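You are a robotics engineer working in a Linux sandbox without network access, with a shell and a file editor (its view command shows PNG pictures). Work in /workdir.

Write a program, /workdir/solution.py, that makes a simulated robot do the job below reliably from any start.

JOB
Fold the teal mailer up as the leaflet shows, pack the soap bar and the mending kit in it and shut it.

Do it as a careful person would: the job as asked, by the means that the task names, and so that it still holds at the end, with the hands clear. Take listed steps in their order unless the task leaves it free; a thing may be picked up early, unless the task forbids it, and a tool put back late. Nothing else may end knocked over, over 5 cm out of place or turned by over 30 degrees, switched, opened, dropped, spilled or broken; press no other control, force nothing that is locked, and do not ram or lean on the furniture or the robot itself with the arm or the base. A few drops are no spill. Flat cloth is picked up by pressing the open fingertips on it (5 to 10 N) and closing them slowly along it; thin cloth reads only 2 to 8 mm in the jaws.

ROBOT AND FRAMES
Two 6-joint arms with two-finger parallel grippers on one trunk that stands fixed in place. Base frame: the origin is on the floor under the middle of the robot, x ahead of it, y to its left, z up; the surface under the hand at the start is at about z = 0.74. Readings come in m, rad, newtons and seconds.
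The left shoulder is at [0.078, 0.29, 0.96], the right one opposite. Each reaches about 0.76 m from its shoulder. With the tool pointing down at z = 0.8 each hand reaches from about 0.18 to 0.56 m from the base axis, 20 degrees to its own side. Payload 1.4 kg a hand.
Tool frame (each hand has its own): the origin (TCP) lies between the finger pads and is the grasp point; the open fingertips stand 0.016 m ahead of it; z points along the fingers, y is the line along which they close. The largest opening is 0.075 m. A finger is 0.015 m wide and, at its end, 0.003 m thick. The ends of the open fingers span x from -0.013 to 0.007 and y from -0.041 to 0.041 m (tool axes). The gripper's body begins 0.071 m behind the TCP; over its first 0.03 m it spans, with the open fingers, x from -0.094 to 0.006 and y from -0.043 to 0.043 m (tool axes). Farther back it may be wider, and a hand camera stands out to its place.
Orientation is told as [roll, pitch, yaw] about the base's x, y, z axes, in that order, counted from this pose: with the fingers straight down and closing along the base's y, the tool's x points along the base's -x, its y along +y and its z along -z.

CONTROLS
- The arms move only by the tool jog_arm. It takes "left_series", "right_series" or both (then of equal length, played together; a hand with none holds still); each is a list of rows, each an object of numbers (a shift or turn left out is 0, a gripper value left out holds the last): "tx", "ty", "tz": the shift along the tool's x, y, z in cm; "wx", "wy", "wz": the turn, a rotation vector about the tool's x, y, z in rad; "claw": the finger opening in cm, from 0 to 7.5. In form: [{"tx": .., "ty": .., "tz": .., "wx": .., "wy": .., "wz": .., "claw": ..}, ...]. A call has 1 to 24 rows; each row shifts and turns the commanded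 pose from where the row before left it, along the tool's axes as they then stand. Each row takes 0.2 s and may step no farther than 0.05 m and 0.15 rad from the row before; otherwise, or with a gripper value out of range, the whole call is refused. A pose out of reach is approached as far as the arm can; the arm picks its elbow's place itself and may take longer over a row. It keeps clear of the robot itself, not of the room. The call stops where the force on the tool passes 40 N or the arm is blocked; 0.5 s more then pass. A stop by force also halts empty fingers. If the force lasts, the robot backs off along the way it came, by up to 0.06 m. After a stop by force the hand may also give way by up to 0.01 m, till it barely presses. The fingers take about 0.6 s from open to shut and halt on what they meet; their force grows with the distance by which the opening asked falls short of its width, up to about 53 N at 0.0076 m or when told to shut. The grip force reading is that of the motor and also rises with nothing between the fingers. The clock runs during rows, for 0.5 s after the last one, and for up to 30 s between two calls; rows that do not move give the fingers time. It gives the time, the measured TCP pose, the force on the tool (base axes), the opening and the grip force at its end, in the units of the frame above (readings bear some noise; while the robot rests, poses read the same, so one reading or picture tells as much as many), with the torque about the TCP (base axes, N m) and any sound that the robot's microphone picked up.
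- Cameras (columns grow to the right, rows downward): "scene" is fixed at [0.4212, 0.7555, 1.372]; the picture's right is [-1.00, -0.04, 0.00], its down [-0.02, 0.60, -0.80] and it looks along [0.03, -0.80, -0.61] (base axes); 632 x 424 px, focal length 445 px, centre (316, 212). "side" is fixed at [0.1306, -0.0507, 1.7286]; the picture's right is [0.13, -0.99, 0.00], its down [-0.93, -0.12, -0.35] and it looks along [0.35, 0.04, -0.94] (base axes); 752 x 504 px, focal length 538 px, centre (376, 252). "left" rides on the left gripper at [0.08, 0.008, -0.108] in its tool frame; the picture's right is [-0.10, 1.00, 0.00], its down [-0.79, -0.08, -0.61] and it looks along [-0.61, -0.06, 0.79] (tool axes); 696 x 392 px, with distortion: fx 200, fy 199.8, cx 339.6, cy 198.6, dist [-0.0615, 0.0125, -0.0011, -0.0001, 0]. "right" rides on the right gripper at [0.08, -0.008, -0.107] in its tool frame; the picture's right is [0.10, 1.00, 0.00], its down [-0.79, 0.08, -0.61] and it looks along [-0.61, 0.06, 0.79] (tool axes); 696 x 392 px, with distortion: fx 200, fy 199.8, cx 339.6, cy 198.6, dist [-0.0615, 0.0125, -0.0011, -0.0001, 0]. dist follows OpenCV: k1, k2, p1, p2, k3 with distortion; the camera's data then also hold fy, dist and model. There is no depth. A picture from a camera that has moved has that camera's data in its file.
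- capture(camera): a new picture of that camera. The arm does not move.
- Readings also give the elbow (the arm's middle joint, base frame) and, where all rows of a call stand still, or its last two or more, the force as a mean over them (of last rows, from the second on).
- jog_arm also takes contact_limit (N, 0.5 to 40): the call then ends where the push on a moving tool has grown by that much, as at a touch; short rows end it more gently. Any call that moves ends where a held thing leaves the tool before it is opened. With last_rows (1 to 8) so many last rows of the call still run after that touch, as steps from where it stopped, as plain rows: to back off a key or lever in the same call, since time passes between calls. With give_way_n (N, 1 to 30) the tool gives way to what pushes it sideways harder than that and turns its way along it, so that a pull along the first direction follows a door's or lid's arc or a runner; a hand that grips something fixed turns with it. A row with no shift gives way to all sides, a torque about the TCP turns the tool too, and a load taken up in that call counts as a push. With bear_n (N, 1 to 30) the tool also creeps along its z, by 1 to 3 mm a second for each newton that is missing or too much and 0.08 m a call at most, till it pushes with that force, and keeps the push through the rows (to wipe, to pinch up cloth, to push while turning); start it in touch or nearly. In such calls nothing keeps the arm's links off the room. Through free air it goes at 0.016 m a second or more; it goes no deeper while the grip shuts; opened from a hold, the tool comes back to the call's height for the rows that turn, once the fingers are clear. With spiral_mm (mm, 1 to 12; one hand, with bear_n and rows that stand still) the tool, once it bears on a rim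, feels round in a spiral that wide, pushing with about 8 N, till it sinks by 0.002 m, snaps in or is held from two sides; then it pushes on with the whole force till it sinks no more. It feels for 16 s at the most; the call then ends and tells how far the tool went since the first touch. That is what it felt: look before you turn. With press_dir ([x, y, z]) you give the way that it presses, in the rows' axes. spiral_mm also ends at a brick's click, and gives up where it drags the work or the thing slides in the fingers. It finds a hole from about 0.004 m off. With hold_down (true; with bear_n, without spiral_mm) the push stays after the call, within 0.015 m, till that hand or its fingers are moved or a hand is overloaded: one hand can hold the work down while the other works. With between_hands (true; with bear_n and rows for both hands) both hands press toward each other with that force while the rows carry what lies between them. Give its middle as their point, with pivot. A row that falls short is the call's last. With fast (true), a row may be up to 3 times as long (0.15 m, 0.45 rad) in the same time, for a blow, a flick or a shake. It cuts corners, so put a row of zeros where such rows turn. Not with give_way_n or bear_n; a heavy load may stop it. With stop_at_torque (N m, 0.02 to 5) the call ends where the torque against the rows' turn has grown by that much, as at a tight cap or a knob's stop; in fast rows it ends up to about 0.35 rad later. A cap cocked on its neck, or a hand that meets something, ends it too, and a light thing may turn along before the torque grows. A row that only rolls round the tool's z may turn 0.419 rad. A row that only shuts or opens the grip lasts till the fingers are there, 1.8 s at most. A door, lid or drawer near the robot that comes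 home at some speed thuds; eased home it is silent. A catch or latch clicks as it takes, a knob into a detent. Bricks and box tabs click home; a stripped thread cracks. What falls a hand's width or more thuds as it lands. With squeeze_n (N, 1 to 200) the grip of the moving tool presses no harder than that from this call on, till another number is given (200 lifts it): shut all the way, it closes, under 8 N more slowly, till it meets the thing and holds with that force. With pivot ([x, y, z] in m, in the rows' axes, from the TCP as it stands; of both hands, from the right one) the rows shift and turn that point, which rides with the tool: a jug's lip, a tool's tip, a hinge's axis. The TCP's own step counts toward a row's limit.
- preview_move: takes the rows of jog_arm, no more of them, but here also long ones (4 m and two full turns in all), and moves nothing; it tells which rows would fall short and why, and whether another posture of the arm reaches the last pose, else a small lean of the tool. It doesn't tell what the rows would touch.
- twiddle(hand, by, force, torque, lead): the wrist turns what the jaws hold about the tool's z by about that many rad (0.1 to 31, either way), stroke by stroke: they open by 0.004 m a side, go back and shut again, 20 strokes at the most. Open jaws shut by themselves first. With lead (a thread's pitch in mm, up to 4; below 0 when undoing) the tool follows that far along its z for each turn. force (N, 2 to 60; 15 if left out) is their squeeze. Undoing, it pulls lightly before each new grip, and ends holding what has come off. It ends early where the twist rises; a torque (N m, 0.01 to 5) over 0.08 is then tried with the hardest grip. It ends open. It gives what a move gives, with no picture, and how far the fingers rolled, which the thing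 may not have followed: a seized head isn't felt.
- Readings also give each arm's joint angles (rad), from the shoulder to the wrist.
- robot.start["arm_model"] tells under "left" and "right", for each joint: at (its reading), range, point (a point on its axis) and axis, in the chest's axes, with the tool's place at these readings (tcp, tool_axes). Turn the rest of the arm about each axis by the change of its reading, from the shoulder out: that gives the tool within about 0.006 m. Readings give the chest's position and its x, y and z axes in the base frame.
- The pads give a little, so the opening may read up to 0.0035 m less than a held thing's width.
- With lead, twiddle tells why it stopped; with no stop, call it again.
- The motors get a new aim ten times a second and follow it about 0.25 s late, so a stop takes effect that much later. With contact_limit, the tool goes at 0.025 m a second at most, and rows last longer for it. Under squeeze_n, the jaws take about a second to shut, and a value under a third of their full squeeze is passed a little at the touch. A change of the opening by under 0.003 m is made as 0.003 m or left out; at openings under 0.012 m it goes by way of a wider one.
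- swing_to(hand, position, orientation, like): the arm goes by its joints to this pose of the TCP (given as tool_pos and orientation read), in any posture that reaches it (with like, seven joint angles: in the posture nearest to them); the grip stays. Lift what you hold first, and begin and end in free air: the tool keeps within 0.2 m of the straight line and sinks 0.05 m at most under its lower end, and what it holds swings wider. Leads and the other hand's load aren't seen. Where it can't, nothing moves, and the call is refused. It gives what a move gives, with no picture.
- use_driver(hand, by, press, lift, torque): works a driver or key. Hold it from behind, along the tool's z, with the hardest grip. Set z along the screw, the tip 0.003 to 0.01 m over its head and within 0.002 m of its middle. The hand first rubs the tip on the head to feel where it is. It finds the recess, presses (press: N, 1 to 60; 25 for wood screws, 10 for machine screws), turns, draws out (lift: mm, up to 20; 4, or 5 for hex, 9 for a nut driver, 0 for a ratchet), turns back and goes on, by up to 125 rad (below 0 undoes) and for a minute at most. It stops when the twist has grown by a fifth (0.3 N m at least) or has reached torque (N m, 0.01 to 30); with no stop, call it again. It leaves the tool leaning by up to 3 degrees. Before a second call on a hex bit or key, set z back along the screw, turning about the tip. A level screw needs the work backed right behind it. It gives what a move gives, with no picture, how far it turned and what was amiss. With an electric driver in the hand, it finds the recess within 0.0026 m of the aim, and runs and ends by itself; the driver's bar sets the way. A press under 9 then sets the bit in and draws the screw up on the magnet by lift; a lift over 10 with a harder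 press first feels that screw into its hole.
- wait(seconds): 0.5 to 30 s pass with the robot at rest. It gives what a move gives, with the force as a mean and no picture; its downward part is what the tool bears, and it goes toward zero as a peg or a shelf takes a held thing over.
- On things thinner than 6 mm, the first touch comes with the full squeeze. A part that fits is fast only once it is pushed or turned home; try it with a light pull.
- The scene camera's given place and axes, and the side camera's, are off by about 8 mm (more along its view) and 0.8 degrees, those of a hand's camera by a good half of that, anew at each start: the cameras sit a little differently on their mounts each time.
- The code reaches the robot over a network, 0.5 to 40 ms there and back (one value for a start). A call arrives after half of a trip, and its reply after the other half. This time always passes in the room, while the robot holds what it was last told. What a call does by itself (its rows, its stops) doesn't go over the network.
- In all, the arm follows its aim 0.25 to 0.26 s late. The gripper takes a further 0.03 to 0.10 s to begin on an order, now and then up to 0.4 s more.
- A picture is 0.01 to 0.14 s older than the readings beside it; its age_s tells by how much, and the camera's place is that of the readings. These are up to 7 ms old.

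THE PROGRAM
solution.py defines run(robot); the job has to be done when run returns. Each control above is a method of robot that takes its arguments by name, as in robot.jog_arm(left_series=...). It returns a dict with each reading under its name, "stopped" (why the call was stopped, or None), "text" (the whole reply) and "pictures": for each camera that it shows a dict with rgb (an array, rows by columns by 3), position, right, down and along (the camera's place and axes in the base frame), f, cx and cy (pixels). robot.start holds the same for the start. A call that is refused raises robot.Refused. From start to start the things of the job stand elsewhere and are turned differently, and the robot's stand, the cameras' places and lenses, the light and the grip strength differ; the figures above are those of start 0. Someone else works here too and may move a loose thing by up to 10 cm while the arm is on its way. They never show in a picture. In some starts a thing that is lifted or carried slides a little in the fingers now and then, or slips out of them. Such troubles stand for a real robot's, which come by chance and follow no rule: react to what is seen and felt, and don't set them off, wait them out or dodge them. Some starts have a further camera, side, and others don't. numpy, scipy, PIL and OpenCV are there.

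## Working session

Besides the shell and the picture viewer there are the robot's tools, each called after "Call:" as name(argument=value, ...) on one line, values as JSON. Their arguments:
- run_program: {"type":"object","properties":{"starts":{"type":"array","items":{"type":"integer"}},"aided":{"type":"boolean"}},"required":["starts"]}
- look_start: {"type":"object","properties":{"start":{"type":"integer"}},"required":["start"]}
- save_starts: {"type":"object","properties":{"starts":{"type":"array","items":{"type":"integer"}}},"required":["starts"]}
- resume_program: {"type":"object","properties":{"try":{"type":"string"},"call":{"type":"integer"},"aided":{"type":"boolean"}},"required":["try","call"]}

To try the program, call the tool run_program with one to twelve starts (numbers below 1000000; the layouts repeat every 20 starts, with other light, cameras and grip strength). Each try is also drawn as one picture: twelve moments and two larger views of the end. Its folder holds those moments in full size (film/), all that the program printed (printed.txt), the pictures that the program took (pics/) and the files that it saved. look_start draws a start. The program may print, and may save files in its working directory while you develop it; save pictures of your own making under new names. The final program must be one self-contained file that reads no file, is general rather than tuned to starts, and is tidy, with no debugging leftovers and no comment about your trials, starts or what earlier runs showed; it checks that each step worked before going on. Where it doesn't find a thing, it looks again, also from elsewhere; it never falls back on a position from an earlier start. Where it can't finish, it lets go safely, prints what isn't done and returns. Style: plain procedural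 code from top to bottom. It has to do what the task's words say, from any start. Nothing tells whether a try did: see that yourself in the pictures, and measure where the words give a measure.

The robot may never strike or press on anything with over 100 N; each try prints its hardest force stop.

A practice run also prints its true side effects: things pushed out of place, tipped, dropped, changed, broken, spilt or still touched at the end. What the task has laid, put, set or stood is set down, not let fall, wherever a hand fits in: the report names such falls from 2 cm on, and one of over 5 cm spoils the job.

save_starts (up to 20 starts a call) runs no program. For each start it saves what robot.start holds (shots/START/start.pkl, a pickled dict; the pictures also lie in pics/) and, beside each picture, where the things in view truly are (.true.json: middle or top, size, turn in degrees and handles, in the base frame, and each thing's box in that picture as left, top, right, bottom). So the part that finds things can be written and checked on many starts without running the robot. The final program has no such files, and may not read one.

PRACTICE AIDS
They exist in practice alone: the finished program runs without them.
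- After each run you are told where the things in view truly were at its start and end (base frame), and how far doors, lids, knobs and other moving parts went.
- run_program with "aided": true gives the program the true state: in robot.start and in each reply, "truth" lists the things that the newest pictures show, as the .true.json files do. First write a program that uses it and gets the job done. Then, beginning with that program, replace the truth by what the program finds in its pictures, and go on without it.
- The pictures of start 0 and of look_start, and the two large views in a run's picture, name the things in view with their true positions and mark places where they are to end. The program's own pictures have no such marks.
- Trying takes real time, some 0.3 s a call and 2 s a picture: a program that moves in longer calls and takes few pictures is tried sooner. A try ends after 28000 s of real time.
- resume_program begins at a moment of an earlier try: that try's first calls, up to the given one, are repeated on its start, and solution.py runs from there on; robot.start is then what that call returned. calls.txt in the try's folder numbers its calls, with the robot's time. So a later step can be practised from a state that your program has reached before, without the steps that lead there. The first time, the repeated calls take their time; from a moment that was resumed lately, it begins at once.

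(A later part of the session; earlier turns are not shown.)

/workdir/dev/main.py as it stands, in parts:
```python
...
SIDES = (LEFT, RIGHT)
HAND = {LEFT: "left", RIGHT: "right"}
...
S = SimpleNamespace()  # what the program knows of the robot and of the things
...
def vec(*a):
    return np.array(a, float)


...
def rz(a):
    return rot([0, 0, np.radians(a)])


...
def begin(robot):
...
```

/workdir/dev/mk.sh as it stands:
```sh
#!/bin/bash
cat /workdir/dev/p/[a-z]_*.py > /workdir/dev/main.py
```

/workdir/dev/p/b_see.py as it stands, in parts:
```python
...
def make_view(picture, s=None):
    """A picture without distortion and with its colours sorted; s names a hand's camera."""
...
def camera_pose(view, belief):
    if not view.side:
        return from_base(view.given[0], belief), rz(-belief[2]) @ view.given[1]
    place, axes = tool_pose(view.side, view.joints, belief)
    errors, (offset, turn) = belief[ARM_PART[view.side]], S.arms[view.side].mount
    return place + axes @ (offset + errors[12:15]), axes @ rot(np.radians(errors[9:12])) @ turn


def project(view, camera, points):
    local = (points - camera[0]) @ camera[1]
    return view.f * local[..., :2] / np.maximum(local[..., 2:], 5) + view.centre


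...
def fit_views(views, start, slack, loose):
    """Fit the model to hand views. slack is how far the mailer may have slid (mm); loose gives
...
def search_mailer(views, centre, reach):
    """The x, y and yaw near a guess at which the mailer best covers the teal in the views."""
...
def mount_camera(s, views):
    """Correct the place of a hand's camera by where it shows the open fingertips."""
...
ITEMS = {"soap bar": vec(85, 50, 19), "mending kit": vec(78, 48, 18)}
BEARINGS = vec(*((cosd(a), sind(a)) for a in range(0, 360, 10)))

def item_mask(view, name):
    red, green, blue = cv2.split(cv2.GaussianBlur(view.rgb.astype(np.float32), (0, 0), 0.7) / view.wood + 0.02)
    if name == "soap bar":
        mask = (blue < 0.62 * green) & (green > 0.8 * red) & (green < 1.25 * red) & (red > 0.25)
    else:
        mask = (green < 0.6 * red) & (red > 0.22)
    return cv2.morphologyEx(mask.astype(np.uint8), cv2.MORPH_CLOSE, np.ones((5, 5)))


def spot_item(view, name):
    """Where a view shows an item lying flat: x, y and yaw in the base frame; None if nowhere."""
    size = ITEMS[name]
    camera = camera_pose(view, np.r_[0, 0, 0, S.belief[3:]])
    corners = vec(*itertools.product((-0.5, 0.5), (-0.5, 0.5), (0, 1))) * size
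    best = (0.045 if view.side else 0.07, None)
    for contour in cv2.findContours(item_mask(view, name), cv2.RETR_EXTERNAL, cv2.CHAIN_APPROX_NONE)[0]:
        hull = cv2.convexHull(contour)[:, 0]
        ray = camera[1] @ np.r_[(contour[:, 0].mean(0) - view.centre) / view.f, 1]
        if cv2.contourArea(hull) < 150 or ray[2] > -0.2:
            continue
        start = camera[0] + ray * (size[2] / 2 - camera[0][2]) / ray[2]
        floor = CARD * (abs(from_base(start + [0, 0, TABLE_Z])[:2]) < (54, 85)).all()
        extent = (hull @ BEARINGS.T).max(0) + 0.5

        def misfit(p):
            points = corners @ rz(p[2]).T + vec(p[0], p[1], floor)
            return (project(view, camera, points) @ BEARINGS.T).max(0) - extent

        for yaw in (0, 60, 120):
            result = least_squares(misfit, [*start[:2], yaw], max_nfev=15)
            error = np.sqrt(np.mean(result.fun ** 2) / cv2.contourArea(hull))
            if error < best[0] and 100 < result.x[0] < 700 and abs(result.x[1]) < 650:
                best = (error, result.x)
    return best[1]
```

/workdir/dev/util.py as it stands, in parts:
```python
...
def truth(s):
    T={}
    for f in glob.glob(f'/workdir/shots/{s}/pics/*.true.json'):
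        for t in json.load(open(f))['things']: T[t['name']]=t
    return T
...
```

View /workdir/v/t.png

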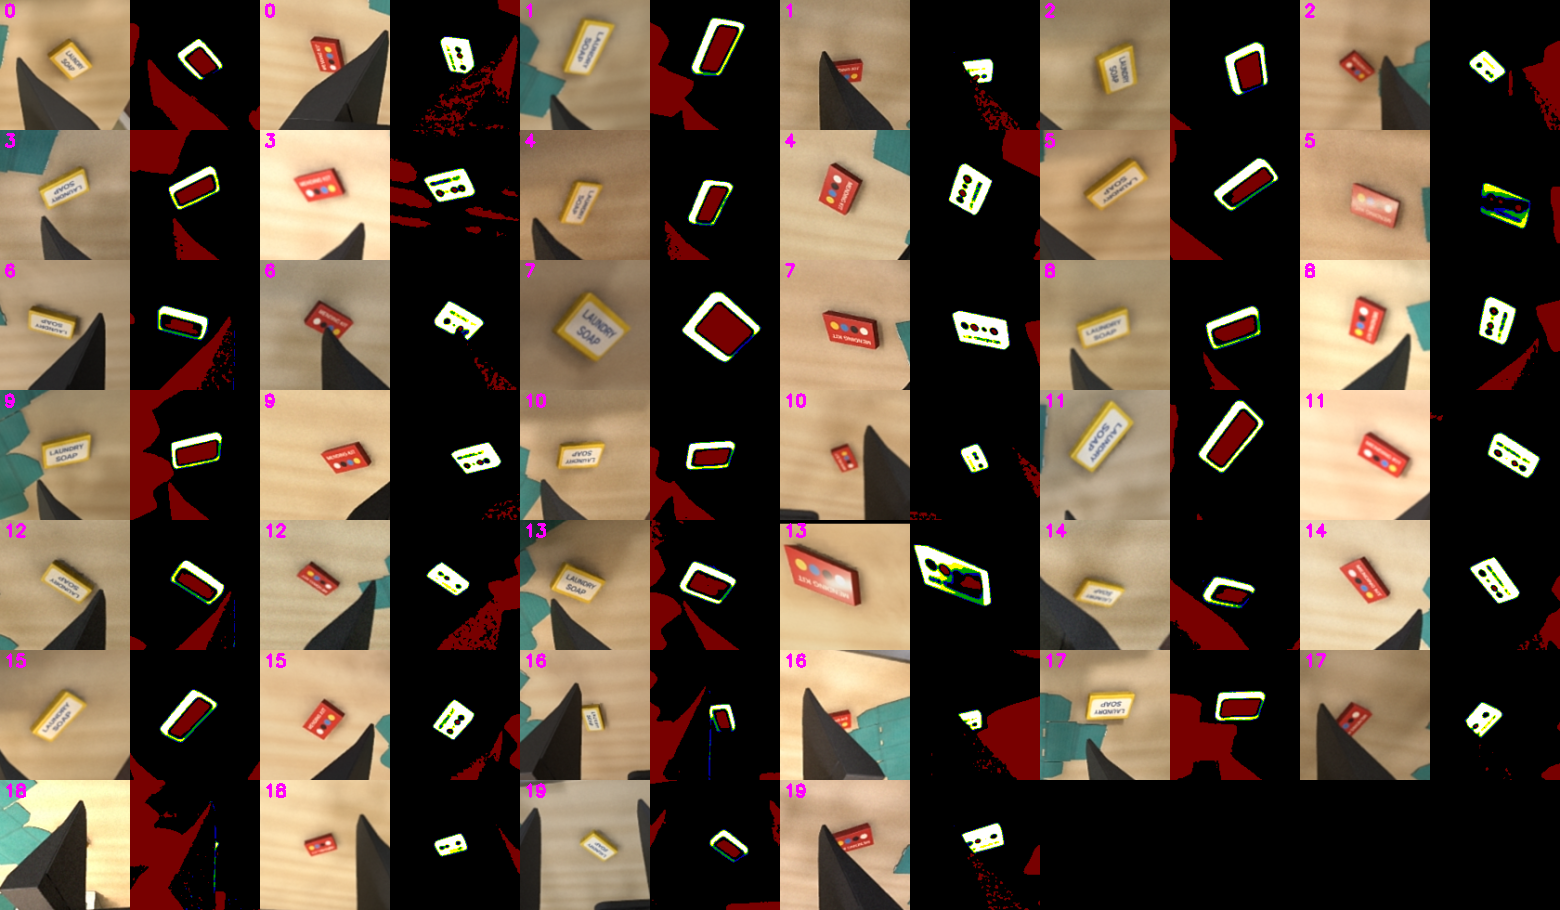

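```bash
cd /workdir/dev; python - <<'E'
s=open('p/b_see.py').read()
a=s.index('def item_mask')
s=s[:a]+'''def item_mask(view, name):
    """The pixels that are yellower (soap) or redder (kit) than the table."""
    red, green, blue = cv2.split(cv2.GaussianBlur(view.rgb.astype(np.float32), (0, 0), 0.7) / view.wood + 0.02)
    if name == "soap bar":
        mask = (blue < 0.8 * green) & (green > 0.8 * red) & (green < 1.2 * red) & (red > 0.25)
    else:
        mask = (green < 0.76 * red) & (red > 0.22)
    return cv2.morphologyEx(mask.astype(np.uint8), cv2.MORPH_CLOSE, np.ones((3, 3)))


def spot_item(view, name, floor=0):
    """How badly an item lying flat fits a view at best, and its x, y and yaw there (base frame)."""
    size = ITEMS[name]
    camera = camera_pose(view, np.r_[0, 0, 0, S.belief[3:]])
    corners = vec(*itertools.product((-0.5, 0.5), (-0.5, 0.5), (0, 1))) * size
    best = (np.inf, None)
    for contour in cv2.findContours(item_mask(view, name), cv2.RETR_EXTERNAL, cv2.CHAIN_APPROX_NONE)[0]:
        hull = cv2.convexHull(contour)[:, 0]
        ray = camera[1] @ np.r_[(contour[:, 0].mean(0) - view.centre) / view.f, 1]
        if cv2.contourArea(hull) < 120 or ray[2] > -0.2:
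            continue
        start = camera[0] + ray * (size[2] / 2 - camera[0][2]) / ray[2]
        extent = (hull @ BEARINGS.T).max(0)

        def misfit(p):
            points = corners @ rz(p[2]).T + vec(p[0], p[1], floor)
            return (project(view, camera, points) @ BEARINGS.T).max(0) - extent

        for yaw in (0, 60, 120):
            result = least_squares(misfit, [*start[:2], yaw], max_nfev=15)
            error = np.sqrt(np.mean(result.fun ** 2) / cv2.contourArea(hull))
            if error < best[0] and 150 < result.x[0] < 650 and abs(result.x[1]) < 620:
                best = (error, result.x)
    return best


'''
open('p/b_see.py','w').write(s)
E
./mk.sh; cat > t2.py <<'E'
import main as M, util, draw, time, numpy as np
from main import *
np.set_printoptions(suppress=True,precision=1,linewidth=200)
for n in range(20):
    st=util.start(n); T=util.truth(n); begin(SimpleNamespace(start=st)); t=T['teal mailer']; tr=vec(t['centre'][0]*1000,t['centre'][1]*1000,t['yaw']+90)
    V={k:make_view(p,{'left':1,'right':-1}.get(k)) for k,p in st['pictures'].items()}
    for s in SIDES:
        try: mount_camera(s,[V[HAND[s]]])
        except Trouble: pass
    S.belief[:3]=search_mailer([V['scene']],(380,0,0),(210,280,180)); vs=[V['left'],V['right']]; f=fit_views(vs,S.belief,1,{}); S.belief=f.belief
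    o=f'{n:2d}'
    for k in ITEMS:
        t=T[k]; tt=vec(t['centre'][0]*1000,t['centre'][1]*1000,t['yaw']); o+=' |'
        for c in ('scene','side','left' if k[0]=='s' else 'right'):
            e,p=spot_item(V[c],k) if c in V else (0,None); o+=f'{"-":>14}' if p is None else f'  {e:.3f}:{np.hypot(*(p-tt)[:2]):3.0f}/{((p-tt)[2]+90)%180-90:3.0f}'
    print(o)
print(T['soap bar'],T['mending kit'])
E
python t2.py
```

```text
 0 |  0.020:  4/  1             -  0.028:  5/ -0 |  0.043: 17/  2  0.125: 13/  9  0.052:  4/ -5
 1 |  0.030: 11/  1             -  0.021:  7/  0 |  0.055: 21/  1  0.112: 16/ -8  0.234: 11/-67
 2 |  0.031:  5/ -1  0.023:  1/ -1  0.012: 14/ -2 |             -  0.033:  1/ -1  0.033:  5/ -2
 3 |  0.053: 14/  1             -  0.031:  9/ -2 |  0.349: 29/-11  0.097: 13/ -2  0.050:  9/ -2
 4 |  0.023: 16/  0  0.128: 25/-13  0.025:  5/  2 |  0.715: 14/-50  0.276:  5/  1  0.023:  6/ -1
 5 |  0.027: 12/ -1             -  0.021:  8/  0 |  0.063:  9/  0  0.129: 19/  8  0.325: 27/ 23
 6 |             -  0.029: 14/ -1  0.024: 10/  1 |  0.042: 23/  2  0.029: 15/ -0  0.032:  7/  1
 7 |  0.024: 20/  1             -  0.025:  5/ -1 |  0.042: 44/  1  0.030:  6/ -0  0.027:  8/  1
 8 |  0.036: 12/ -1             -  0.022: 13/ -4 |  0.041: 27/ -5  0.194: 15/  1  0.041: 13/ -1
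 9 |  0.021:  9/ -1  0.764: 40/-43  0.023: 11/ -2 |  0.035: 13/ -2  0.466: 26/-66  0.052: 11/ -0
10 |  0.108: 11/ -6  0.027: 10/ -1  0.024: 11/ -1 |  0.281: 23/ 13  0.039: 12/  1  0.041:  5/ -1
11 |  0.033:  3/  1  0.311: 19/ 31  0.016:  8/  1 |  0.030:  6/ -1  0.048:  7/ -3  0.040:  7/  1
12 |  0.043: 15/ -1  0.026: 15/ -1  0.033:  2/  2 |  0.077: 27/  2  0.163: 25/-15  0.040: 21/  1
13 |  0.026:  7/  1  0.557: 23/-64  0.032:  6/  2 |  0.052: 15/  1  0.336: 19/ 10  0.016: 17/  3
14 |  0.045: 12/ -2  0.026:  9/ -1  0.020:  5/ -1 |  0.033:  6/  0  0.096:  5/  2  0.037:  0/ -2
15 |  0.021: 18/ -0  0.387: 19/  2  0.031:  5/  2 |  0.035: 12/  1  0.289: 28/  5  0.038:  2/ -0
16 |  0.043:  5/ -0  0.023:  0/ -1  0.034:  7/  1 |  0.045: 10/ -0  0.045:  3/ -0  0.296: 20/-75
17 |  0.027: 27/ -1  0.357: 11/-19  0.014: 13/ -0 |  0.055: 39/  0  0.019: 11/  1  0.143: 30/ 13
18 |  0.106:  9/ -5  0.021:  2/ -2             - |  0.050: 11/  1             -  0.054:  6/  0
19 |  0.033: 21/ -2  0.033: 15/ -1  0.035: 10/ -0 |  0.050: 20/ -1             -  0.081:  8/  1
{'name': 'soap bar', 'centre': [0.467, 0.484, 0.749], 'size': [0.085, 0.05, 0.019], 'yaw': -141.0, 'tilt': 0, 'foot_top_z': [0.74, 0.759], 'box': [333, 201, 373, 236]} {'name': 'mending kit', 'centre': [0.45, -0.254, 0.749], 'size': [0.078, 0.048, 0.018], 'yaw': -58.0, 'tilt': 0, 'foot_top_z': [0.74, 0.758], 'box': [80, 220, 110, 245]}
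```

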